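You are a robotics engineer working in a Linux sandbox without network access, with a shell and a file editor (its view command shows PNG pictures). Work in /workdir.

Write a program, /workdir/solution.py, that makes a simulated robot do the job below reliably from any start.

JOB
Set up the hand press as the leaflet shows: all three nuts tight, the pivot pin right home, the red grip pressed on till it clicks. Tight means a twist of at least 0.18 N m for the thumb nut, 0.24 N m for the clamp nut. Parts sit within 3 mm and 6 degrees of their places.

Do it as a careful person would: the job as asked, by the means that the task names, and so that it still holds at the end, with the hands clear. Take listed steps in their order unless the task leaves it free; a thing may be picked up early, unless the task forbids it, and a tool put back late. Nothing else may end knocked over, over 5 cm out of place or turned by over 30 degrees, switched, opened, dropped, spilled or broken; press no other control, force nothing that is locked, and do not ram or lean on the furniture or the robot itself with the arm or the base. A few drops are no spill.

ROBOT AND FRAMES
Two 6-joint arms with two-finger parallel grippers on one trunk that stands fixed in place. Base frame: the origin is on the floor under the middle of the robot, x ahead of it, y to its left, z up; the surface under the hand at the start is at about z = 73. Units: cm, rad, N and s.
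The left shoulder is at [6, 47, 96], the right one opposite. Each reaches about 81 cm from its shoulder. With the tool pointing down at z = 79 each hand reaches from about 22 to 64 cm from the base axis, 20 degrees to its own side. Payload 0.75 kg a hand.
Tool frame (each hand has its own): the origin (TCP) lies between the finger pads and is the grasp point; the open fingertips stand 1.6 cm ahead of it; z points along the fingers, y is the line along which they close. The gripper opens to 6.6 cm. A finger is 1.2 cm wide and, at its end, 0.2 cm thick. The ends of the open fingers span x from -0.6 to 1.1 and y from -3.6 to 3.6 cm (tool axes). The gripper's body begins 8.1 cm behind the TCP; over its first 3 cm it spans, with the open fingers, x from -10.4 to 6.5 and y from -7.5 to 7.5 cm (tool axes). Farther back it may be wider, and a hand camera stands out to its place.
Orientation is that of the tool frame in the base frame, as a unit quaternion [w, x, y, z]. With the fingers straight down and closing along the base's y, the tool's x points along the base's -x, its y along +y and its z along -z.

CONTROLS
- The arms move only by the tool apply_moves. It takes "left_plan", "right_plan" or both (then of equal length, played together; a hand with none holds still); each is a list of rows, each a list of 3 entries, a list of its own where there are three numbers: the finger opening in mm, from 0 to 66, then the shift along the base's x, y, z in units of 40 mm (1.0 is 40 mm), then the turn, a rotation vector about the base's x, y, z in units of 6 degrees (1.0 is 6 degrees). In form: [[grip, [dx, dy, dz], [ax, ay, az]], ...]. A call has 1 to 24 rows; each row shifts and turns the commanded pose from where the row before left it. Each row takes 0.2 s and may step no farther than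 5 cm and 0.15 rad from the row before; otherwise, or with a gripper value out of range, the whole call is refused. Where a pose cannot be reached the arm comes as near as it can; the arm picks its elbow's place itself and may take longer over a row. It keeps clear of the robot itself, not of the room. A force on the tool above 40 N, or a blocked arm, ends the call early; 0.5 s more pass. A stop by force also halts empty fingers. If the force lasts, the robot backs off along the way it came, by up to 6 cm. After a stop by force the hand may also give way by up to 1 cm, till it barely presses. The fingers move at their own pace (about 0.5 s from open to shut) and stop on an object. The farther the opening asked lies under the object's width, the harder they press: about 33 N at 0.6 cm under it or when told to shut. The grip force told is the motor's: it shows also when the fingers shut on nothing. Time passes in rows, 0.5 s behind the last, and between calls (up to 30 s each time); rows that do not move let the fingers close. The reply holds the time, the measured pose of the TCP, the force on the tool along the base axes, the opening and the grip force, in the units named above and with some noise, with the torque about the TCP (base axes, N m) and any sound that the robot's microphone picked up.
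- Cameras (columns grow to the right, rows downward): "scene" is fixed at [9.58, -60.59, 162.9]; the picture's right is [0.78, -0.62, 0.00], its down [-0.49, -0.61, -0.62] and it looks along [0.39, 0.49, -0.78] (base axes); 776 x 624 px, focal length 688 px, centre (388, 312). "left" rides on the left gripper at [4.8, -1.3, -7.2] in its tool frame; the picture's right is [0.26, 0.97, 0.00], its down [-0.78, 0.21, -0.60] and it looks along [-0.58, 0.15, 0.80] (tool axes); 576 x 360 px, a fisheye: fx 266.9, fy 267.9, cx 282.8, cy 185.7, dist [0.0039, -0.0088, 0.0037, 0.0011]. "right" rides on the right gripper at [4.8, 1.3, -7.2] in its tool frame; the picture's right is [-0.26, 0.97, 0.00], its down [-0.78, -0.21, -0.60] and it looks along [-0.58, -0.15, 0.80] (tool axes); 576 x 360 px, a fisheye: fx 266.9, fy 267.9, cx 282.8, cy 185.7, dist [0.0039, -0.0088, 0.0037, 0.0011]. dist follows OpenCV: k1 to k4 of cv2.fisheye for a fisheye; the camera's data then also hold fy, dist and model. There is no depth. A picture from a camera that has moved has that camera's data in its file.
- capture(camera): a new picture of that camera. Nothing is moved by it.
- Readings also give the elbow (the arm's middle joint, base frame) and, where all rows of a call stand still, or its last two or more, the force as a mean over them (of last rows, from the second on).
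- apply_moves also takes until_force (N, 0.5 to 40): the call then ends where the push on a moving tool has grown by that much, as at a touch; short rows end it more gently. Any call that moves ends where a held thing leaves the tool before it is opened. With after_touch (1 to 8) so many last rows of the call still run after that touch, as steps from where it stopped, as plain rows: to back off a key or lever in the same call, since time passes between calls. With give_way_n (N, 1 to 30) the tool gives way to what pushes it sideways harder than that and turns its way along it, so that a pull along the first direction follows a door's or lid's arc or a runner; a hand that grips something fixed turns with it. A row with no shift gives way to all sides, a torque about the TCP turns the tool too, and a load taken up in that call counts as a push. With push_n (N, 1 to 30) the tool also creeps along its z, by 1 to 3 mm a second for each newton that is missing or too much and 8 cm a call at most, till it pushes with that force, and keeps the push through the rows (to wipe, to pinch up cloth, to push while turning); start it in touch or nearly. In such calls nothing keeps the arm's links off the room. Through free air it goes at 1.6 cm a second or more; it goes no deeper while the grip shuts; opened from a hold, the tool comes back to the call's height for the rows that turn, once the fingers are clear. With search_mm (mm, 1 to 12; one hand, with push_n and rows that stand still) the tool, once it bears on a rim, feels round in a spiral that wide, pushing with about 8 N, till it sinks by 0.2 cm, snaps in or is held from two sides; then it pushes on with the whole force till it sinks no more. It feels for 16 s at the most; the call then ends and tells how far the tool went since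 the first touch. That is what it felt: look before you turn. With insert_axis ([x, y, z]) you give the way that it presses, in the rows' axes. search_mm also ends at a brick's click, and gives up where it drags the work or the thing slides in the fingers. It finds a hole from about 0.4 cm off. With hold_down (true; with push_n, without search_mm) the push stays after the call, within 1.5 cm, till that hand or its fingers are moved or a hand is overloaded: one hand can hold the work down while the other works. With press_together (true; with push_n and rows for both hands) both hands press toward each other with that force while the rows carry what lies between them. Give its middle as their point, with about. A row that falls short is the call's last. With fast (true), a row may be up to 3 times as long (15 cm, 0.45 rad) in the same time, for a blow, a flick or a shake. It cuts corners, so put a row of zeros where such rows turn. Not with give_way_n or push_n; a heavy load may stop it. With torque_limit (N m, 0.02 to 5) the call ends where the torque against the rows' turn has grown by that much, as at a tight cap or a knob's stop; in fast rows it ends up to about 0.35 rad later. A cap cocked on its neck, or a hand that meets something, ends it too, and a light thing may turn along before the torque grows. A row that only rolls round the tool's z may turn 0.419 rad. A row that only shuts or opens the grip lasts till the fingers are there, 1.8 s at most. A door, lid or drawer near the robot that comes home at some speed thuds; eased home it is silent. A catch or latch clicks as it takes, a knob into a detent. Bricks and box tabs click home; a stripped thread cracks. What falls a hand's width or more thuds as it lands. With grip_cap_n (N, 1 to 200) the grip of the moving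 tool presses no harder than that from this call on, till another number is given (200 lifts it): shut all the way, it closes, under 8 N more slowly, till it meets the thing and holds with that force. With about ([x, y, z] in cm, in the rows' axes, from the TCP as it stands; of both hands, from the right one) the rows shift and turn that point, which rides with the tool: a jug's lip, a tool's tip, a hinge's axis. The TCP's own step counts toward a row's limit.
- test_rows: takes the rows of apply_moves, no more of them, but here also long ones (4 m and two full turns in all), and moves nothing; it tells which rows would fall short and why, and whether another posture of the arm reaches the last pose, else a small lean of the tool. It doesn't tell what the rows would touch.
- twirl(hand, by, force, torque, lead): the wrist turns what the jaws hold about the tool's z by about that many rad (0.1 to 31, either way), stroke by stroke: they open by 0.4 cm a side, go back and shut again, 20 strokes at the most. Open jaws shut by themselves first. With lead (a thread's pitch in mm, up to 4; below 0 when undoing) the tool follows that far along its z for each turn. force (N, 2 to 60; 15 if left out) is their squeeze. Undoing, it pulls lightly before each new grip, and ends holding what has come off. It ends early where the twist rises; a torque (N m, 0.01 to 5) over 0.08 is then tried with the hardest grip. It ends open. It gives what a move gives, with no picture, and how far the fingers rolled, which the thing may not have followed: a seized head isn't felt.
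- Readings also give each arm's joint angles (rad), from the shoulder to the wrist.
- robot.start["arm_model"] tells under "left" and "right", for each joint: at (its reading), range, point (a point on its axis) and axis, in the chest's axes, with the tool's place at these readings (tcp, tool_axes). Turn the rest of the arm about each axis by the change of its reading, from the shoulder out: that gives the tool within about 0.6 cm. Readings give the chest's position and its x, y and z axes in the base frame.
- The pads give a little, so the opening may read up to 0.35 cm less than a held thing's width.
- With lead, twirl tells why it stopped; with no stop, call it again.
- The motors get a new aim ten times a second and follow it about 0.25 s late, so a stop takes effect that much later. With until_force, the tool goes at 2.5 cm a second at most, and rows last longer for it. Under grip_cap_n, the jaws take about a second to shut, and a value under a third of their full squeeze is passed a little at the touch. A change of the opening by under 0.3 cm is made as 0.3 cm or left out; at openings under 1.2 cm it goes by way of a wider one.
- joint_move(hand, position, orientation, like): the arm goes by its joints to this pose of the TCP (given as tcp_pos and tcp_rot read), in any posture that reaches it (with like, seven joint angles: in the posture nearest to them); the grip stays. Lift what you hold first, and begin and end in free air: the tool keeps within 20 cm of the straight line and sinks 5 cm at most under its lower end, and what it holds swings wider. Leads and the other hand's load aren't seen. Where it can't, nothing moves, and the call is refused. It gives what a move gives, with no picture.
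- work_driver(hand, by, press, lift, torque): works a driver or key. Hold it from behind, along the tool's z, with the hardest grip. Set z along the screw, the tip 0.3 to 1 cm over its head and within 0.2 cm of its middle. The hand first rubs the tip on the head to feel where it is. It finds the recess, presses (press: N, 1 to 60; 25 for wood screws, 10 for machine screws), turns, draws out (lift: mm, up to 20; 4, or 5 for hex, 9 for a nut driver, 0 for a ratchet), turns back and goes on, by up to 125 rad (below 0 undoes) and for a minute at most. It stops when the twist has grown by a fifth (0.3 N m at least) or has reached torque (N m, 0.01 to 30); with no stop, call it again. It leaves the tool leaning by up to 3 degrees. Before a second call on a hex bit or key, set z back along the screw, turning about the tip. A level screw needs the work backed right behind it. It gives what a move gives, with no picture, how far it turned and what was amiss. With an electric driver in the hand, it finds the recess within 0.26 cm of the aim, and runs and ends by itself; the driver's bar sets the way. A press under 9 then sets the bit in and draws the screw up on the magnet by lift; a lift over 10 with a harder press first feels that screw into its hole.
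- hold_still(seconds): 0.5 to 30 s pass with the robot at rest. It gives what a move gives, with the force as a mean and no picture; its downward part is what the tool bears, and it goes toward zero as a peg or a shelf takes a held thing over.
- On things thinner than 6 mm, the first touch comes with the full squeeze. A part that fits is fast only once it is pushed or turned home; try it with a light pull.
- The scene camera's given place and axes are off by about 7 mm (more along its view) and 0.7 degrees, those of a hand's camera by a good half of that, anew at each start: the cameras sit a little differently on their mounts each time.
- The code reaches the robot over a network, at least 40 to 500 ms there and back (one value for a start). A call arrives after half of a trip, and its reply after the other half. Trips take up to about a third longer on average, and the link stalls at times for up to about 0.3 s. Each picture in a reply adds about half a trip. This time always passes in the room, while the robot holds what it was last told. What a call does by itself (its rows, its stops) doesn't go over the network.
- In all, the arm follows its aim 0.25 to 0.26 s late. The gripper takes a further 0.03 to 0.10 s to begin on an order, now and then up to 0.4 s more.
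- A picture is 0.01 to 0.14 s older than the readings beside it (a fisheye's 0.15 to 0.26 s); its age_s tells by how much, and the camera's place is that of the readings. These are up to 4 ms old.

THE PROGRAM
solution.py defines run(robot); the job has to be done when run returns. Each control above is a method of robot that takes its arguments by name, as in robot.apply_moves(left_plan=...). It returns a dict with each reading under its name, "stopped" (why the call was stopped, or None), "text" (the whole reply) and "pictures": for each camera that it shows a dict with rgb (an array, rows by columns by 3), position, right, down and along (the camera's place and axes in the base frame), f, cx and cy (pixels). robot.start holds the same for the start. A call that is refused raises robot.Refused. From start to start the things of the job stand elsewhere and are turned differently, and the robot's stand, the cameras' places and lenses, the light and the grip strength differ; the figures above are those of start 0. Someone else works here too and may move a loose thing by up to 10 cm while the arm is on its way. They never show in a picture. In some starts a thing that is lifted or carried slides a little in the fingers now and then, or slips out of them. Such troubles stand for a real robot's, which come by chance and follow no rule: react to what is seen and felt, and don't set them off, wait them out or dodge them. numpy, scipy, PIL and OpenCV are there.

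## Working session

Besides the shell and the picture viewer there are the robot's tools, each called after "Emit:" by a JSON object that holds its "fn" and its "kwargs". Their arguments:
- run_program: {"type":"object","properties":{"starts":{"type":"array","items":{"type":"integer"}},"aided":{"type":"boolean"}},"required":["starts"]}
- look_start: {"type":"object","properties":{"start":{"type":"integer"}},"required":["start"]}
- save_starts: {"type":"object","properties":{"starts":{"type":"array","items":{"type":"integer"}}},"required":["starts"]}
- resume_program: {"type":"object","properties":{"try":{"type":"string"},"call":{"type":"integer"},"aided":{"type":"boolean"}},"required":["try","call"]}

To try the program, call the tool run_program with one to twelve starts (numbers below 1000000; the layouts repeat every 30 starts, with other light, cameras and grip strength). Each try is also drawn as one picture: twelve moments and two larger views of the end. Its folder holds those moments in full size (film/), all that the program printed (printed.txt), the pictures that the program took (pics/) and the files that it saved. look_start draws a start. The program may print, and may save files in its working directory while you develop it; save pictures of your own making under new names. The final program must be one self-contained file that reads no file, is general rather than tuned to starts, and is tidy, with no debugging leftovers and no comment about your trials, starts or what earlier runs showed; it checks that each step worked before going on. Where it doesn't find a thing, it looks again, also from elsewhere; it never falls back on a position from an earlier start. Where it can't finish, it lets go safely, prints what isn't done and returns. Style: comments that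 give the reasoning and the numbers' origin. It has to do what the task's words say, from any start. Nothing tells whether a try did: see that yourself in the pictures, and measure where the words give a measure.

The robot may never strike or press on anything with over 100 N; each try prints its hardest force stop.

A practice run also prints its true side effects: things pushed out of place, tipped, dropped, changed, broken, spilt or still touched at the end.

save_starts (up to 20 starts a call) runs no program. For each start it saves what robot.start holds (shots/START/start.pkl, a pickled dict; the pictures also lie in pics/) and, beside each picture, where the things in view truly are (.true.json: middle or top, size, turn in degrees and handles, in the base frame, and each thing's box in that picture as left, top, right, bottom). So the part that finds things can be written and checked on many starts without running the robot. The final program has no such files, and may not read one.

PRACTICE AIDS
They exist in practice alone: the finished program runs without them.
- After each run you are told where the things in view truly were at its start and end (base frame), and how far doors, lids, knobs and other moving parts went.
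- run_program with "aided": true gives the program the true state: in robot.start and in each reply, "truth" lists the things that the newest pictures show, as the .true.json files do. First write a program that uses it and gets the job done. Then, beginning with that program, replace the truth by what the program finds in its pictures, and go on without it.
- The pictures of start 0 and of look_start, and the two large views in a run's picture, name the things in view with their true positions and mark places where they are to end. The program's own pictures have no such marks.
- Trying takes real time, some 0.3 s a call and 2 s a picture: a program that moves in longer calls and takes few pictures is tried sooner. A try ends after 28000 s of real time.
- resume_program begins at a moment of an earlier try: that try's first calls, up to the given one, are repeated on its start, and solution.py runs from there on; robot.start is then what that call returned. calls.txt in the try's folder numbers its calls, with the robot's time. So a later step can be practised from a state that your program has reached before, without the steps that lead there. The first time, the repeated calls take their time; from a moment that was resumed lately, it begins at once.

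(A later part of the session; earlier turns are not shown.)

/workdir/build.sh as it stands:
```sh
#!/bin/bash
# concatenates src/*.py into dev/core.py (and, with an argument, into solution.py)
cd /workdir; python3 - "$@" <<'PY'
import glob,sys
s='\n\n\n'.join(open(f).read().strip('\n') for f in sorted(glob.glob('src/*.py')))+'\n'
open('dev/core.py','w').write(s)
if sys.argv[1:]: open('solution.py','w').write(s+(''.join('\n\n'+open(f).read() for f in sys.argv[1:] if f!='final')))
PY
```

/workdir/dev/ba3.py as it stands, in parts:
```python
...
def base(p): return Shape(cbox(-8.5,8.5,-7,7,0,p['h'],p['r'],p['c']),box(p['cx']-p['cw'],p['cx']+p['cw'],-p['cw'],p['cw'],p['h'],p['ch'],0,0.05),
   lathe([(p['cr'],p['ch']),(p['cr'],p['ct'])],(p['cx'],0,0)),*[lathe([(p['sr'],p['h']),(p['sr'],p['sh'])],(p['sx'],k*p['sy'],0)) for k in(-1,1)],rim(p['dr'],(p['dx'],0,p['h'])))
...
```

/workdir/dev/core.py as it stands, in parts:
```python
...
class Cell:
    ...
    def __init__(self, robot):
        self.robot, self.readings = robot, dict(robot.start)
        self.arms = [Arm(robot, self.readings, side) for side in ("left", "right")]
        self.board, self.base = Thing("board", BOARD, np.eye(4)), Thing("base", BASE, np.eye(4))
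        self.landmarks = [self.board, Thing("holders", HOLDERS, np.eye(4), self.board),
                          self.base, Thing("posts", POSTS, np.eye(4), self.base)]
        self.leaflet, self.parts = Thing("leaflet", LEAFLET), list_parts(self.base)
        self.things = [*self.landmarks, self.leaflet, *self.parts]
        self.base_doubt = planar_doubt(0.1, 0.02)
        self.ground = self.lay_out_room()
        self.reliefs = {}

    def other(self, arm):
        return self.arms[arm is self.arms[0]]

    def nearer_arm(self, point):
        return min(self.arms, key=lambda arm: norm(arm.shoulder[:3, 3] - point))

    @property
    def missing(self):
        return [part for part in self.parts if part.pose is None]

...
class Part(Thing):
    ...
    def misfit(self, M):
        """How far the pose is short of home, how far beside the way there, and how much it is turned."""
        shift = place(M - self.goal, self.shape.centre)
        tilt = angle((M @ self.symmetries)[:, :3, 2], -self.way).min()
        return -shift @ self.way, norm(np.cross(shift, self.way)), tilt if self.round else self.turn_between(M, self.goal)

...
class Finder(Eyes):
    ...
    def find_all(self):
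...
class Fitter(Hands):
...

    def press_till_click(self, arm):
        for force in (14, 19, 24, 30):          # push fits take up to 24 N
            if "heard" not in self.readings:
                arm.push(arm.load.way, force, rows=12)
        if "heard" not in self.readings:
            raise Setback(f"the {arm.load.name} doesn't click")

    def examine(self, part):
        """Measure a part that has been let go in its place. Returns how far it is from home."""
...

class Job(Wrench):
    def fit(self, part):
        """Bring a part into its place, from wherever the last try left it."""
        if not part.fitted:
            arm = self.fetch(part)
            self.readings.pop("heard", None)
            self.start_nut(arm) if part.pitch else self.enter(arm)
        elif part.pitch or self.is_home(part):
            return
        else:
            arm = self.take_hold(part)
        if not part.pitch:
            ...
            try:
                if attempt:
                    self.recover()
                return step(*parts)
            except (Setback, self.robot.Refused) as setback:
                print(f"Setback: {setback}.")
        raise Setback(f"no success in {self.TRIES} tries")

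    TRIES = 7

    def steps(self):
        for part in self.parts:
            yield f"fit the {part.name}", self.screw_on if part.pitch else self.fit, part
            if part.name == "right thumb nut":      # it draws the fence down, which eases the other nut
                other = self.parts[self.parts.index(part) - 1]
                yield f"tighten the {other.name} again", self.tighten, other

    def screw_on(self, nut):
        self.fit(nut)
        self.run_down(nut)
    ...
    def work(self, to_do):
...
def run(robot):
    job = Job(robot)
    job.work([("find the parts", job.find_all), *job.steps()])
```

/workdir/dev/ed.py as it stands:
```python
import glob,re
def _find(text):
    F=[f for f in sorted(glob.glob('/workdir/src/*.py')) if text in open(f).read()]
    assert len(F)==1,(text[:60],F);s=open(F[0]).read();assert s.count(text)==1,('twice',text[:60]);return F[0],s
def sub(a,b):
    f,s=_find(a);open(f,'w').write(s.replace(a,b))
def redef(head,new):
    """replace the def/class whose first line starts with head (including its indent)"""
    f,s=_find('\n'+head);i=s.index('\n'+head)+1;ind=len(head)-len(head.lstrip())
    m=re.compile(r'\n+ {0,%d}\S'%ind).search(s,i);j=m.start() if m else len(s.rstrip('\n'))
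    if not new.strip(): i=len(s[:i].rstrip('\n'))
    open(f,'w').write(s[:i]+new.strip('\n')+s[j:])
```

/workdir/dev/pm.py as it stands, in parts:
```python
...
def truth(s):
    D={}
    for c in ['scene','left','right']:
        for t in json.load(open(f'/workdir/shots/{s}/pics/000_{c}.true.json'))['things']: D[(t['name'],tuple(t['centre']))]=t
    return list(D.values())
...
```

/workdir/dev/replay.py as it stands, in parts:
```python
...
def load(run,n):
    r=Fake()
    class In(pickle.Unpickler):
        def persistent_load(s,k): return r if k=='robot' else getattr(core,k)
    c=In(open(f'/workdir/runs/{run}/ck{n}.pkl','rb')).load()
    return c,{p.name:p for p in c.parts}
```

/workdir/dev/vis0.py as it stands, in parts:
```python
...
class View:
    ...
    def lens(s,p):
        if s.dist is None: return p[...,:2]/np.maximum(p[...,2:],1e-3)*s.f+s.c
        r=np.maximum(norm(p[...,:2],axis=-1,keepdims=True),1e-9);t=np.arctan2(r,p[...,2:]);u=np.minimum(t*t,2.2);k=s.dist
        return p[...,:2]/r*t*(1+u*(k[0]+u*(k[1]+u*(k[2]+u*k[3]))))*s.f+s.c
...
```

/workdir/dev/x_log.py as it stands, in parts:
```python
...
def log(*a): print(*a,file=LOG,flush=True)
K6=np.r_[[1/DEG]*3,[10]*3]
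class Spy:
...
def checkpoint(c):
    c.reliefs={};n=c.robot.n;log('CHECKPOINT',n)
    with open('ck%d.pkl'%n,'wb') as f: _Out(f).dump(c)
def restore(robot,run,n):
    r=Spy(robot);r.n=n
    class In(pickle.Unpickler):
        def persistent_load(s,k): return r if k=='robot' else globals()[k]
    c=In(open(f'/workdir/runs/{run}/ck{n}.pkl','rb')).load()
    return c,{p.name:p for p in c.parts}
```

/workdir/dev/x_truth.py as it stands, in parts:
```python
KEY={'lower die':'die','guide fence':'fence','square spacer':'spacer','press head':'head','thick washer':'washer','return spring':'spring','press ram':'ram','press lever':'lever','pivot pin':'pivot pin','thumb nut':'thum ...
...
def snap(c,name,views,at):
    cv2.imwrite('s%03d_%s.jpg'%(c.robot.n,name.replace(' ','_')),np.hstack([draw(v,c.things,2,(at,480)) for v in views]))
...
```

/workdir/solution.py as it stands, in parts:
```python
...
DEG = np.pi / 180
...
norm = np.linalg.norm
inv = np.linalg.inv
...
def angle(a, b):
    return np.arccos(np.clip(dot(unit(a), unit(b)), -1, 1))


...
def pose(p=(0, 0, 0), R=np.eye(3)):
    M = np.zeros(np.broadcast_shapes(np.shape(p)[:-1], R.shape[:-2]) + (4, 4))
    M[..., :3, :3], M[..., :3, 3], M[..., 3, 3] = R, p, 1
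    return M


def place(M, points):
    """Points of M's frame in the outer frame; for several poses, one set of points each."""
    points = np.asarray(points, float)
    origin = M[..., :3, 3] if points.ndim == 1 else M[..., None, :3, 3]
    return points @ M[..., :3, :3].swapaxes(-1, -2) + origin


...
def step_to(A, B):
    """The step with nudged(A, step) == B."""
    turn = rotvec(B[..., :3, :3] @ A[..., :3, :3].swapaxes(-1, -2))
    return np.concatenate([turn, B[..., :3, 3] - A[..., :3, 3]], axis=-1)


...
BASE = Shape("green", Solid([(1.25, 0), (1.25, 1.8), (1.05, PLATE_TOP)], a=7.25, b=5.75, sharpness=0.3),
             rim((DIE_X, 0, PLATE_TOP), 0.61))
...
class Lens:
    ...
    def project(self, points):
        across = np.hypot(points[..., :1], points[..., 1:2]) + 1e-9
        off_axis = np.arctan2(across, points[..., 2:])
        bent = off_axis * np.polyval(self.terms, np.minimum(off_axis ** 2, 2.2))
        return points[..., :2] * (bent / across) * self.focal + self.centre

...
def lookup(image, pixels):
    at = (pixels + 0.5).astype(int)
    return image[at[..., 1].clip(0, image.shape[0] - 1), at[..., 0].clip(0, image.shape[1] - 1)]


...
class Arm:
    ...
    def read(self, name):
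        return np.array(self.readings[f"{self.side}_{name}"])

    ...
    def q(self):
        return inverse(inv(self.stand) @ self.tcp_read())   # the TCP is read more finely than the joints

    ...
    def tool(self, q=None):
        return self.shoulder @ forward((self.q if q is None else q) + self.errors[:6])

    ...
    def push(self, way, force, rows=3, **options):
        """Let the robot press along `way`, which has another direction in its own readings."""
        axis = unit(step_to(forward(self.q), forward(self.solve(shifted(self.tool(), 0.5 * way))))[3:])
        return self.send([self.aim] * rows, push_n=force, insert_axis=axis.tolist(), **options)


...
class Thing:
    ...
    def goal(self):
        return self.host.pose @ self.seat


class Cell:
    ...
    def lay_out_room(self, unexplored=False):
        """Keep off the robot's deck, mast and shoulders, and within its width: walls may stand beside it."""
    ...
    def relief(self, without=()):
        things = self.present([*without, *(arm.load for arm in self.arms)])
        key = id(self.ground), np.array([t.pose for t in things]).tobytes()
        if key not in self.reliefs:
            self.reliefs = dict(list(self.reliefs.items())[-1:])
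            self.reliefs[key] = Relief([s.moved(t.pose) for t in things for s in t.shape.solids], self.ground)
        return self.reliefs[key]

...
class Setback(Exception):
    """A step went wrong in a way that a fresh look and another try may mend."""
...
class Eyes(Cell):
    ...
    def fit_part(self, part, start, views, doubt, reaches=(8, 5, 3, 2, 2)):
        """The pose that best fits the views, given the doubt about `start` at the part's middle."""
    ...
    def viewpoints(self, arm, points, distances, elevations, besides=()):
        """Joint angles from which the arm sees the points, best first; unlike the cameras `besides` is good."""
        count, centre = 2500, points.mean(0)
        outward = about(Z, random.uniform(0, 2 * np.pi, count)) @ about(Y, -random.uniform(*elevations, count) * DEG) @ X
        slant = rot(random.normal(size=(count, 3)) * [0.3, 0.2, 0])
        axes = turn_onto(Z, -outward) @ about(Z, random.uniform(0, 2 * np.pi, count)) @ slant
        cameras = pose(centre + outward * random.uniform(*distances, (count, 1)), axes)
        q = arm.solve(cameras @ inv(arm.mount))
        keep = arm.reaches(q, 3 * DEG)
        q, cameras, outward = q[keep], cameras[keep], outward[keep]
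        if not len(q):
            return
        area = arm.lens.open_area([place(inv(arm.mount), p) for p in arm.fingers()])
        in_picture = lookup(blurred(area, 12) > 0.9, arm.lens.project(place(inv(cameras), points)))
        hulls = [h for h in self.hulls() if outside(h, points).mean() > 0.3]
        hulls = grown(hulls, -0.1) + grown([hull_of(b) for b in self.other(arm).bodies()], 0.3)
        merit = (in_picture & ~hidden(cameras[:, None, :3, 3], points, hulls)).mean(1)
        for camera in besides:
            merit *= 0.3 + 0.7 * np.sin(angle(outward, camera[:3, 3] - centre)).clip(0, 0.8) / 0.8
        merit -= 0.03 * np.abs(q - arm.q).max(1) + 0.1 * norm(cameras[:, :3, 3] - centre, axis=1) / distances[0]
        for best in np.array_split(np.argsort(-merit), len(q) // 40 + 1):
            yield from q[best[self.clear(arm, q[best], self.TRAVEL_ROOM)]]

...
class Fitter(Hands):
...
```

```bash
cd /workdir && ./py - <<'E'
from ed import *
sub("key = id(self.ground), np.array","key = id(self.ground), len(self.missing), np.array")
sub('''        self.ground = self.lay_out_room()
        self.recognise(views)
''','''        self.ground = self.lay_out_room()
        self.recognise(views)

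    def take_stock(self):
        if len(self.missing) == len(self.parts):
            self.find_all()
        if self.missing:
            raise Setback(f"the {self.missing[0].name} is not to be seen")
''')
sub('("find the parts", job.find_all)','("find the parts", job.take_stock)')
sub('''        for camera in besides:
''','''        merit += 0.2 * lookup(area, arm.lens.project(place(inv(cameras) @ self.base.pose, BASE.points))).mean(1)
        for camera in besides:
''')
redef('    def press_till_click','''
    def press_till_click(self, arm):
        forces = [14, 19, 24, 30]       # push fits take up to 24 N
        while not any(sound in self.readings.get("heard", "") for sound in ("click", "snap")):
            if not forces:
                raise Setback(f"the {arm.load.name} doesn't click")
            arm.push(arm.load.way, forces.pop(0), rows=12)
''')
sub('''

    TRIES = 7
''','''
''')
sub('''class Job(Wrench):
''','''class Job(Wrench):
    TRIES = 7

''')
E
cat > dev/x_dbg.py <<'E'
def wrap(cls,name,after):
    f=getattr(cls,name)
    def g(self,*a,**k):
        n=self.robot.n;pre={x.side:x.in_hand for x in getattr(self,'arms',[])};pre['t']=time.process_time();r=f(self,*a,**k);pre['t']=time.process_time()-pre['t'];after(self,r,n,pre,*a,**k);return r
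    setattr(cls,name,g)
def f1(x): return '['+' '.join('%.1f'%y for y in x)+']'
def true(c,p,M=None):
    b=c.robot.truth.get(('press work board',False))
    if not b: return ''
    o=np.array([b['centre'][0]+5,b['centre'][1],73.9]);m=place(p.pose if M is None else M,p.shape.centre)
    T=[t for t in c.robot.last_truth+list(c.robot.truth.values()) if KEY.get(t['name']) and p.name.endswith(KEY[t['name']])]
    if not T: return 'T?'
    t=min(T,key=lambda t:norm(t['centre']-o-m));return 'T%s t%d'%(f1(t['centre']-o-m),t['tilt'])
def _m(c,r,n,pre,a):
    views,e=r;p=a.load;snap(c,p.name,views,place(p.pose,p.shape.centre))
    log(c.robot.n,'measured %.2f %.2f part %.2f'%(views[0].support,views[1].support,e.support),f1(step_to(pre[a.side],a.in_hand)*K6))
wrap(Hands,'measure_load',_m)
def _s(a,r,n,pre,goal,way,mouth,tol,force=0):
    f=a.in_hand if a.load else np.eye(4)
    if a.load or a.robot.n-n>20 or r>.15: log(a.robot.n,'feed',a.robot.n-n,f1(step_to(goal@f,a.tool()@f)*K6),'J3 %.0f'%(a.q[2]/DEG),'F',f1(a.read('wrist_force')))
wrap(Arm,'feed',_s)
wrap(Hands,'plan',lambda c,r,n,pre,p:log(n,'plan',r.arm.side,'final' if r.final else 'park'+f1(r.end[:3,3]),r.width,'tilts',f1([angle((M@r.grasp)[:3,2],-Z)/DEG for M in(r.start,r.end)]),'cpu %.0f'%pre['t']))
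def _cu(c,r,n,pre,*a): c.robot.views=r
wrap(Finder,'close_ups',_cu)
wrap(Finder,'survey',lambda c,r,n,pre,a:log(c.robot.n,'survey',len(r),'cpu %.0f'%pre['t']))
_ex=Fitter.examine
def examine(c,p):
    try: return _ex(c,p)
    finally:
        M=p.goal if p.pose is None else p.pose;V=getattr(c.robot,'views',[])
        if V:
            snap(c,'ex_'+p.name,V,place(M,p.shape.centre));e=c.fit_part(p,M,V,1e-8*np.eye(6),(2,))[1]
            log(c.robot.n,'examine %.2f %.2f part %.2f'%(V[0].support,V[1].support,e.support),f1(np.array(p.misfit(M))*[10,10,1/DEG]),true(c,p,M),'base',f1((step_to(np.eye(4),c.base.pose)*K6)[2:5]))
Fitter.examine=examine
_rec=Finder.recognise
def recognise(c,views):
    M=c.missing;t=time.process_time();n=c.robot.n;_rec(c,views)
    log(c.robot.n,'recognise',c.robot.n-n,'cpu %.0f'%(time.process_time()-t),'|'.join(p.name+' '+('MISSING' if p.pose is None else f1(place(p.pose,p.shape.centre))+' t%.0f '%(angle(p.pose[:3,2],Z)/DEG)+true(c,p)) for p in M if len(M)<5 or p.pose is None or __import__('re').search(r'\?|\.[3-9]|[1-9]\.',true(c,p)) or 3<angle(p.pose[:3,2],Z)/DEG%90<83))
Finder.recognise=recognise
_pers=Job.persevere
def persevere(c,step,*parts):
    checkpoint(c);log('=====',step.__name__,*[p.name for p in parts],'t %.0f cpu %.0f'%(c.readings['time_s'],time.process_time()));_pers(c,step,*parts);c.stage=getattr(c,'stage',0)+1
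Job.persevere=persevere
_print=print
def print(*a):
    _print(*a);tb=sys.exc_info()[2];log('!!!',SPY[0].n,*a,'>'.join(f.name for f in traceback.extract_tb(tb) if f.name not in('g','persevere')) if tb else '')
SPY=[]
def run(robot):
    if robot.start['time_s']>0: r,n=open('/workdir/dev/resume.txt').read().split();c=restore(robot,r,int(n))[0];c.readings.update(robot.start)
    else: c=Job(Spy(robot))
    SPY.append(c.robot)
    try: c.work([("find the parts",c.take_stock),*c.steps()][getattr(c,'stage',0):])
    except Exception: log('CRASH',traceback.format_exc()[-900:])
    import resource;log('END t %.0f cpu %.0f MB %.0f'%(c.readings['time_s'],time.process_time(),resource.getrusage(0).ru_maxrss/1e3))
E
cat > dbg <<'E'
#!/bin/bash
# dev build with logging; ./dbg run n -> resume from that checkpoint
cd /workdir; [ -n "$1" ] && echo "$1 $2" > dev/resume.txt
./build.sh dev/x_log.py dev/x_truth.py dev/x_dbg.py
sed -i 's/^\( *\)tight += \(.*\)$/&;log(self.robot.n,"twist",arm.side[0],np.round(100*np.array(twists)).astype(int),"base",f1((step_to(np.eye(4),self.base.pose)*K6)[2:5]))/' solution.py
python3 -c "import ast;ast.parse(open('/workdir/solution.py').read())"
E
chmod +x dbg; ./dbg; python3 -m pyflakes solution.py 2>/dev/null | head
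```

```text
(no output)
```

Emit:
{"fn": "run_program", "kwargs": {"starts": [77,63], "aided": true}}

```text
start 77: the program crashed; ended at 0 s after 0 calls; force stops 0; side effects: none; picture: runs/039_start77/film.png
truly, at the start (base frame, cm): lower die middle [31.8, -0.9, 75.1], turned 154.0 degrees; guide fence middle [30.9, 9.7, 74.5], turned 51.0 degrees; square spacer middle [56.9, 13.8, 76.6], turned 43.0 degrees; press head middle [57.1, 30.6, 78.2], turned -71.0 degrees; thick washer middle [34.5, 18.5, 74.9], turned -90.0 degrees; return spring middle [59.7, -33.7, 75.0], turned -18.0 degrees; press ram middle [51.1, -30.1, 78.5], turned -171.0 degrees; press lever middle [53.3, -21.8, 77.6], turned -85.0 degrees; pivot pin middle [34.5, -26.1, 75.5], turned -43.0 degrees; thumb nut middle [49.0, 17.8, 74.5], turned 173.0 degrees; thumb nut middle [37.7, -13.2, 74.5], turned 159.0 degrees; clamp nut middle [29.7, 27.0, 74.9], turned 141.0 degrees; lever grip middle [40.3, -20.7, 77.1], turned 108.0 degrees; press base middle [50.5, 2.5, 82.5], turned -90.0 degrees; press work board middle [45.5, 2.5, 75.4], turned -90.0 degrees
truly, at the end (base frame, cm): lower die middle [31.8, -0.9, 75.1], turned 154.0 degrees; guide fence middle [30.9, 9.7, 74.5], turned 51.0 degrees; square spacer middle [56.9, 13.8, 76.6], turned 43.0 degrees; press head middle [57.1, 30.6, 78.2], turned -71.0 degrees; thick washer middle [34.5, 18.5, 74.9], turned -90.0 degrees; return spring middle [59.7, -33.7, 75.0], turned -18.0 degrees; press ram middle [51.1, -30.1, 78.5], turned -171.0 degrees; press lever middle [53.3, -21.8, 77.6], turned -85.0 degrees; pivot pin middle [34.5, -26.1, 75.5], turned -43.0 degrees; thumb nut middle [49.0, 17.8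, 74.5], turned 173.0 degrees; thumb nut middle [37.7, -13.2, 74.5], turned 159.0 degrees; clamp nut middle [29.7, 27.0, 74.9], turned 141.0 degrees; lever grip middle [40.3, -20.7, 77.1], turned 108.0 degrees; press base middle [50.5, 2.5, 82.5], turned -90.0 degrees; press work board middle [45.5, 2.5, 75.4], turned -90.0 degrees
Traceback (most recent call last):
  File "solution.py", line 2114, in run
    try: c.work([("find the parts",c.take_stock),*c.steps()][getattr(c,'stage',0):])
         ~~~~~~^^^^^^^^^^^^^^^^^^^^^^^^^^^^^^^^^^^^^^^^^^^^^^^^^^^^^^^^^^^^^^^^^^^^^
  File "solution.py", line 1977, in work
    self.persevere(*to_do[0][1:])
    ~~~~~~~~~~~~~~^^^^^^^^^^^^^^^
  File "solution.py", line 2104, in persevere
    checkpoint(c);log('=====',step.__name__,*[p.name for p in parts],'t %.0f cpu %.0f'%(c.readings['time_s'],time.process_time()));_pers(c,step,*parts);c.stage=getattr(c,'stage',0)+1
    ~~~~~~~~~~^^^
  File "solution.py", line 2023, in checkpoint
    c.reliefs={};n=c.robot.n;log('CHECKPOINT',n)
                             ~~~^^^^^^^^^^^^^^^^
  File "solution.py", line 1999, in log
    def log(*a): print(*a,file=LOG,flush=True)
                 ~~~~~^^^^^^^^^^^^^^^^^^^^^^^^
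TypeError: print() got an unexpected keyword argument 'file'

During handling of the above exception, another exception occurred:

Traceback (most recent call last):
  File "solution.py", line 2115, in run
    except Exception: log('CRASH',traceback.format_exc()[-900:])
                      ~~~^^^^^^^^^^^^^^^^^^^^^^^^^^^^^^^^^^^^^^^
  File "solution.py", line 1999, in log
    def log(*a): print(*a,file=LOG,flush=True)
                 ~~~~~^^^^^^^^^^^^^^^^^^^^^^^^
TypeError: print() got an unexpected keyword argument 'file'

start 63: the program crashed; ended at 0 s after 0 calls; force stops 0; side effects: none; picture: runs/039_start63/film.png
truly, at the start (base frame, cm): lower die middle [42.2, -37.2, 75.1], turned 31.0 degrees; guide fence middle [38.0, -1.5, 74.5], turned 64.0 degrees; square spacer middle [66.2, 18.6, 76.6], turned -161.0 degrees; press head middle [60.3, 27.9, 78.2], turned -76.0 degrees; thick washer middle [39.5, 13.5, 74.9], turned -90.0 degrees; return spring middle [59.5, -13.7, 75.0], turned -15.0 degrees; press ram middle [56.0, -34.3, 78.5], turned 47.0 degrees; press lever middle [58.3, -26.8, 77.6], turned -85.0 degrees; pivot pin middle [39.5, -31.1, 75.5], turned -44.0 degrees; thumb nut middle [51.7, 11.3, 74.5], turned 126.0 degrees; thumb nut middle [42.9, -13.5, 74.5], turned -45.0 degrees; clamp nut middle [37.5, 28.5, 74.9], turned -36.0 degrees; lever grip middle [45.5, -22.4, 77.1], turned 144.0 degrees; press work board middle [50.5, -2.5, 75.4], turned -90.0 degrees; press base middle [55.5, -2.5, 82.5], turned -90.0 degrees
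truly, at the end (base frame, cm): lower die middle [42.2, -37.2, 75.1], turned 31.0 degrees; guide fence middle [38.0, -1.5, 74.5], turned 64.0 degrees; square spacer middle [66.2, 18.6, 76.6], turned -161.0 degrees; press head middle [60.3, 27.9, 78.2], turned -76.0 degrees; thick washer middle [39.5, 13.5, 74.9], turned -90.0 degrees; return spring middle [59.5, -13.7, 75.0], turned -15.0 degrees; press ram middle [56.0, -34.3, 78.5], turned 47.0 degrees; press lever middle [58.3, -26.8, 77.6], turned -85.0 degrees; pivot pin middle [39.5, -31.1, 75.5], turned -44.0 degrees; thumb nut middle [51.7, 11.3, 74.5], turned 126.0 degrees; thumb nut middle [42.9, -13.5, 74.5], turned -45.0 degrees; clamp nut middle [37.5, 28.5, 74.9], turned -36.0 degrees; lever grip middle [45.5, -22.4, 77.1], turned 144.0 degrees; press work board middle [50.5, -2.5, 75.4], turned -90.0 degrees; press base middle [55.5, -2.5, 82.5], turned -90.0 degrees
Traceback (most recent call last):
  File "solution.py", line 2114, in run
    try: c.work([("find the parts",c.take_stock),*c.steps()][getattr(c,'stage',0):])
         ~~~~~~^^^^^^^^^^^^^^^^^^^^^^^^^^^^^^^^^^^^^^^^^^^^^^^^^^^^^^^^^^^^^^^^^^^^^
  File "solution.py", line 1977, in work
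    self.persevere(*to_do[0][1:])
    ~~~~~~~~~~~~~~^^^^^^^^^^^^^^^
  File "solution.py", line 2104, in persevere
    checkpoint(c);log('=====',step.__name__,*[p.name for p in parts],'t %.0f cpu %.0f'%(c.readings['time_s'],time.process_time()));_pers(c,step,*parts);c.stage=getattr(c,'stage',0)+1
    ~~~~~~~~~~^^^
  File "solution.py", line 2023, in checkpoint
    c.reliefs={};n=c.robot.n;log('CHECKPOINT',n)
                             ~~~^^^^^^^^^^^^^^^^
  File "solution.py", line 1999, in log
    def log(*a): print(*a,file=LOG,flush=True)
                 ~~~~~^^^^^^^^^^^^^^^^^^^^^^^^
TypeError: print() got an unexpected keyword argument 'file'

During handling of the above exception, another exception occurred:

Traceback (most recent call last):
  File "solution.py", line 2115, in run
    except Exception: log('CRASH',traceback.format_exc()[-900:])
                      ~~~^^^^^^^^^^^^^^^^^^^^^^^^^^^^^^^^^^^^^^^
  File "solution.py", line 1999, in log
    def log(*a): print(*a,file=LOG,flush=True)
                 ~~~~~^^^^^^^^^^^^^^^^^^^^^^^^
TypeError: print() got an unexpected keyword argument 'file'
```

```bash
cd /workdir && sed -i 's/^def log(\*a): print(/def log(*a): __import__("builtins").print(/' dev/x_log.py && ./dbg && cat > dev/lint.py <<'E'
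import ast,builtins,sys,re
s=open('/workdir/solution.py').read();t=ast.parse(s);D=set(dir(builtins));A=set()
for n in ast.walk(t):
    if isinstance(n,(ast.FunctionDef,ast.ClassDef)): D.add(n.name);A.add(n.name)
    elif isinstance(n,ast.Name) and not isinstance(n.ctx,ast.Load): D.add(n.id);A.add(n.id)
    elif isinstance(n,ast.arg): D.add(n.arg)
    elif isinstance(n,ast.alias): D.add((n.asname or n.name).split('.')[0])
    elif isinstance(n,ast.ExceptHandler) and n.name: D.add(n.name)
    elif isinstance(n,ast.Attribute) and not isinstance(n.ctx,ast.Load): A.add(n.attr)
for n in ast.walk(t):
    if isinstance(n,ast.Name) and n.id not in D: print('undefined',n.id,n.lineno)
    if isinstance(n,ast.Attribute) and isinstance(n.value,ast.Name) and n.value.id in('self','arm','part','nut','view','carry','haze') and n.attr not in A: print('no attr',n.attr,n.lineno)
    if isinstance(n,ast.FunctionDef) and len(re.findall(r'\b%s\b'%n.name,s))==1 and not n.name.startswith('__'): print('unused',n.name)
E
./py lint.py
```

```text
unused from_truth
unused st
unused persistent_id
unused persistent_load
```

Emit:
{"fn": "run_program", "kwargs": {"starts": [77], "aided": true}}

```text
start 77: the program ran to its end; ended at 3916 s after 1813 calls; force stops 2, the hardest at 40 N; side effects: none; picture: runs/040_start77/film.png
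truly, at the start (base frame, cm): lower die middle [31.8, -0.9, 75.1], turned 154.0 degrees; guide fence middle [30.9, 9.7, 74.5], turned 51.0 degrees; square spacer middle [56.9, 13.8, 76.6], turned 43.0 degrees; press head middle [57.1, 30.6, 78.2], turned -71.0 degrees; thick washer middle [34.5, 18.5, 74.9], turned -90.0 degrees; return spring middle [59.7, -33.7, 75.0], turned -18.0 degrees; press ram middle [51.1, -30.1, 78.5], turned -171.0 degrees; press lever middle [53.3, -21.8, 77.6], turned -85.0 degrees; pivot pin middle [34.5, -26.1, 75.5], turned -43.0 degrees; thumb nut middle [49.0, 17.8, 74.5], turned 173.0 degrees; thumb nut middle [37.7, -13.2, 74.5], turned 159.0 degrees; clamp nut middle [29.7, 27.0, 74.9], turned 141.0 degrees; lever grip middle [40.3, -20.7, 77.1], turned 108.0 degrees; press base middle [50.5, 2.5, 82.5], turned -90.0 degrees; press work board middle [45.5, 2.5, 75.4], turned -90.0 degrees
truly, at the end (base frame, cm): lower die middle [48.7, 11.3, 76.0], turned 151.0 degrees; guide fence middle [50.8, 8.3, 76.5], turned 35.0 degrees; square spacer middle [54.7, 2.7, 78.6], turned -55.0 degrees; press head middle [51.8, 7.2, 85.7], turned -148.0 degrees; thick washer middle [54.7, 2.7, 90.0], turned -57.0 degrees; return spring middle [59.7, -33.7, 75.0], turned -18.0 degrees; press ram middle [51.1, -30.1, 78.5], turned -171.0 degrees; press lever middle [53.3, -21.8, 77.6], turned -85.0 degrees; pivot pin middle [34.5, -26.1, 75.5], turned -36.0 degrees; thumb nut middle [46.6, 5.5, 77.7], turned 104.0 degrees; thumb nut middle [54.8, 11.2, 77.7], turned 115.0 degrees; clamp nut middle [54.7, 2.7, 91.2], turned -12.0 degrees; lever grip middle [40.3, -20.7, 77.1], turned 108.0 degrees
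Setback: the spring is not to be seen.
Setback: the washer is no longer where it was.
Setback: the clamp nut isn't in its place.
Setback: the clamp nut isn't in its place.
Setback: the clamp nut slipped out.
Setback: the clamp nut is not to be seen.
Setback: no hand can get at the clamp nut.
Setback: no hand can get at the clamp nut.
Setback: no hand can get at the clamp nut.
Not done: fit the clamp nut; fit the spring; fit the ram; fit the lever; fit the pivot pin; fit the red grip.
```

```bash
cd /workdir && ./lg runs/040_start77/log.txt | grep -v CHECKP | cut -c1-300
```

```text
===== take_stock t 0 cpu 4
60 survey 18 cpu 10
83 recognise 23 cpu 82 washer [-16.0 16.0 1.2] t7 T[0.0 -0.0 -0.2] t0|spring MISSING
!!! 83 Setback: the spring is not to be seen. take_stock
98 survey 5 cpu 2
142 recognise 44 cpu 61 spring MISSING
216 survey 30 cpu 20
224 recognise 8 cpu 33 spring [23.5 -6.2 0.2] t91 T[-14.3 -30.0 0.9] t0
===== fit fence t 711 cpu 223
224 plan left final 2.2 tilts [42.0 42.0] cpu 0
247 measured 0.76 0.78 part 0.83 [-1.0 0.2 -0.9 -0.1 0.4 0.2]
269 feed 22 [-0.3 -0.0 -0.3 0.1 -1.2 3.5] J3 73 F [-8.5 5.2 5.4]
271 measured 0.78 0.81 part 0.84 [0.6 -0.3 0.6 0.2 0.0 -0.0]
282 feed 11 [-0.4 -0.2 -0.1 0.4 0.7 -0.4] J3 73 F [-1.6 0.3 3.6]
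288 feed 5 [-0.6 -0.3 -0.1 0.9 -0.0 2.0] J3 73 F [-17.1 11.1 13.7]
294 examine 0.82 0.76 part 0.75 [0.1 0.2 1.6] T[0.1 -0.0 -0.0] t0 base [-0.0 0.5 -0.0]
===== fit die t 815 cpu 228
294 plan left final 2.58 tilts [12.0 12.0] cpu 1
315 measured 0.85 0.79 part 0.81 [0.4 1.6 0.0 0.0 -0.1 -0.3]
324 feed 9 [0.2 0.5 -0.1 -0.9 0.5 -0.7] J3 55 F [7.5 -10.5 0.8]
331 feed 6 [-0.4 -0.0 -0.0 0.4 -0.6 1.8] J3 56 F [-2.4 1.6 14.6]
337 examine 0.80 0.76 part 0.74 [-0.0 0.6 0.8] T[0.1 0.0 -0.0] t0 base [-0.0 0.1 0.1]
===== fit spacer t 880 cpu 233
337 plan left final 4.28 tilts [42.0 42.0] cpu 0
354 feed 15 [-0.4 -0.0 0.5 0.2 -1.0 4.8] J3 81 F [-3.5 2.8 4.7]
363 measured 0.84 0.79 part 0.74 [-0.4 -0.2 -0.1 -0.4 0.4 0.5]
374 feed 11 [0.2 0.3 0.3 -0.0 0.1 -1.0] J3 60 F [4.1 -3.7 1.6]
393 feed 17 [-0.3 -0.3 0.7 -0.4 0.1 -0.5] J3 68 F [1.2 0.6 2.5]
400 examine 0.80 0.81 part 0.76 [0.1 0.6 0.6] T[0.0 -0.1 -0.1] t0 base [-0.0 -0.0 0.2]
===== screw_on left thumb nut t 967 cpu 239
400 plan right final 2.45 tilts [42.0 42.0] cpu 1
423 measured 0.82 0.81 part 0.84 [-0.9 -0.9 0.9 -0.0 0.6 -0.5]
432 feed 9 [-0.4 0.1 0.3 -0.2 0.3 -0.1] J3 58 F [6.5 8.2 -1.7]
444 examine 0.80 0.82 part 0.83 [5.9 0.2 1.1] T[0.0 -0.0 -0.0] t0 base [0.3 -0.7 -0.6]
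590 examine 0.80 0.83 part 0.86 [2.1 0.3 1.0] T[-0.0 -0.1 -0.0] t0 base [0.3 -0.5 -0.4]
 TEXT 649 @14: the held thing left the tool
 TEXT 661 @5: the held thing left the tool
 TEXT 676 @7: the held thing left the tool
684 examine 0.77 0.80 part 0.73 [0.1 0.0 0.7] T[0.0 0.0 -0.0] t0 base [0.3 -0.9 -0.1]
724 twist l [10 7 15 19 17 13 27 52] base [0.4 -1.0 0.8]
740 twist l [22 16 20 26 35] base [0.4 -0.9 1.0]
===== screw_on right thumb nut t 1553 cpu 255
741 plan left final 2.45 tilts [30.0 30.0] cpu 1
762 measured 0.83 0.81 part 0.86 [0.5 -0.5 -0.0 -0.1 0.7 0.4]
766 feed 4 [-0.0 0.1 -0.4 -0.5 0.0 0.0] J3 38 F [-0.2 -1.1 5.1]
777 examine 0.91 0.86 part 0.81 [6.1 0.0 0.6] T[-0.0 -0.0 -0.1] t0 base [0.2 -1.0 0.4]
905 examine 0.83 0.85 part 0.74 [2.1 0.2 1.4] T[-0.0 -0.0 0.0] t0 base [0.2 -1.2 0.2]
 TEXT 977 @11: the held thing left the tool
985 examine 0.88 0.84 part 0.80 [-0.1 0.0 0.6] T[0.0 -0.0 -0.0] t0 base [0.1 -1.1 0.2]
1016 twist r [4 3 1 24 29] base [0.1 -1.4 -0.1]
1030 twist r [27 24 10 11 13 43] base [0.0 -1.3 0.1]
===== tighten left thumb nut t 2098 cpu 271
1066 twist l [25 16 10 7 37 43] base [0.2 -1.3 0.9]
1085 twist l [20 17 13 13 36 37] base [-0.0 -1.2 0.3]
===== fit head t 2163 cpu 272
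1086 plan left final 3.6 tilts [48.0 48.0] cpu 0
1113 measured 0.87 0.92 part 0.73 [-0.4 0.3 0.3 0.0 1.1 0.4]
1129 feed 16 [0.1 -0.2 -0.4 0.9 -1.6 0.6] J3 64 F [-0.8 -1.5 -0.4]
1143 feed 13 [0.2 -0.6 -0.3 1.4 -1.6 2.2] J3 70 F [-9.0 11.8 6.1]
1149 examine 0.84 0.82 part 0.69 [-0.2 0.2 0.6] T[0.1 -0.0 -0.1] t1 base [-0.1 -0.9 0.3]
===== fit washer t 2256 cpu 278
1149 plan left final 3.0 tilts [30.5 36.0] cpu 0
!!! 1151 Setback: the washer is no longer where it was. fit>fetch>close_on>confirm
1158 survey 2 cpu 2
1158 recognise 0 cpu 1 washer [-16.0 16.0 1.1] t4 T[0.0 0.0 -0.1] t0
1158 plan left final 3.0 tilts [31.8 36.0] cpu 0
1179 measured 0.87 0.77 part 0.79 [0.1 -2.6 -0.1 -0.6 0.7 1.5]
1186 feed 7 [0.3 -0.1 -0.0 0.8 -0.7 0.6] J3 52 F [2.5 -3.4 4.3]
1190 feed 2 [0.3 -0.1 -0.0 1.1 -0.6 0.6] J3 52 F [3.8 -3.5 4.0]
1197 examine 0.80 0.76 part 0.74 [0.7 0.6 0.7] T[-0.0 -0.0 -0.1] t1 base [0.1 -1.2 0.4]
===== screw_on clamp nut t 2345 cpu 286
1197 plan left final 3.4 tilts [36.0 36.0] cpu 0
1226 measured 0.82 0.89 part 0.70 [0.1 0.1 -1.2 1.5 0.5 1.8]
1231 feed 5 [-0.2 -0.3 -0.1 0.1 0.4 0.3] J3 40 F [2.1 -3.5 7.3]
1240 examine 0.82 0.83 part 0.63 [7.9 0.6 2.1] T[0.0 -0.1 -0.1] t0 base [-0.1 -1.0 0.2]
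 TEXT 1332 @6: the held thing left the tool
 TEXT 1341 @23: the held thing left the tool
 TEXT 1348 @23: the held thing left the tool
1356 examine 0.84 0.77 part 0.69 [4.2 0.2 1.9] T[0.0 -0.0 -0.0] t0 base [-0.0 -1.0 0.0]
 TEXT 1418 @4: the held thing left the tool
 TEXT 1447 @24: the held thing left the tool
 TEXT 1466 @23: the held thing left the tool
 TEXT 1486 @24: the held thing left the tool
1494 examine 0.83 0.78 part 0.65 [0.7 0.3 1.5] T[0.0 -0.0 -0.1] t0 base [0.2 -1.2 1.0]
 TEXT 1507 @3: the held thing left the tool
1538 examine 0.58 0.73 part 0.61 [0.3 5.8 2.5] T[0.0 0.0 -0.0] t0 base [-0.4 -1.5 2.0]
!!! 1538 Setback: the clamp nut isn't in its place. screw_on>run_down>examine>examine
1539 plan left final 3.4 tilts [43.1 42.0] cpu 0
 TEXT 1558 | @2: the force on the tool passed its limit at 40 N (the readings are from after the stop)
 TEXT 1560 | @2: the force on the tool passed its limit at 40 N (the readings are from after the stop)
1567 measured 0.60 0.75 part 0.66 [-0.1 -2.8 -0.2 2.9 0.0 2.7]
1568 feed 1 [1.3 1.6 -0.8 -9.3 -0.9 -6.8] J3 60 F [-23.3 17.7 -7.3]
1576 examine 0.52 0.47 part 0.71 [0.0 8.6 1.1] T[-0.0 -0.0 -0.0] t0 base [-0.3 -1.4 1.9]
!!! 1576 Setback: the clamp nut isn't in its place. screw_on>run_down>examine>examine
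1577 plan left final 3.4 tilts [36.4 36.0] cpu 0
 TEXT 1595 | @2: the held thing left the tool
!!! 1595 Setback: the clamp nut slipped out. screw_on>fit>fetch>rise>withdraw>glide>follow>send
1623 survey 9 cpu 4
1649 recognise 26 cpu 64 clamp nut MISSING|spring [9.3 -36.2 1.1] t90 T[-0.1 0.0 0.0] t0
1722 survey 30 cpu 22
1748 recognise 26 cpu 75 clamp nut MISSING
!!! 1748 Setback: the clamp nut is not to be seen. screw_on>fit>fetch
1772 survey 9 cpu 5
1808 recognise 36 cpu 60 clamp nut [19.1 -31.5 1.7] t103 T[-14.9 31.7 15.6] t0
!!! 1808 Setback: no hand can get at the clamp nut. screw_on>fit>fetch>plan
!!! 1810 Setback: no hand can get at the clamp nut. screw_on>fit>fetch>plan
!!! 1811 Setback: no hand can get at the clamp nut. screw_on>fit>fetch>plan
!!! 1811 Not done: fit the clamp nut; fit the spring; fit the ram; fit the lever; fit the pivot pin; fit the red grip. work
===== let_go t 3891 cpu 607
END t 3916 cpu 607 MB 716
```

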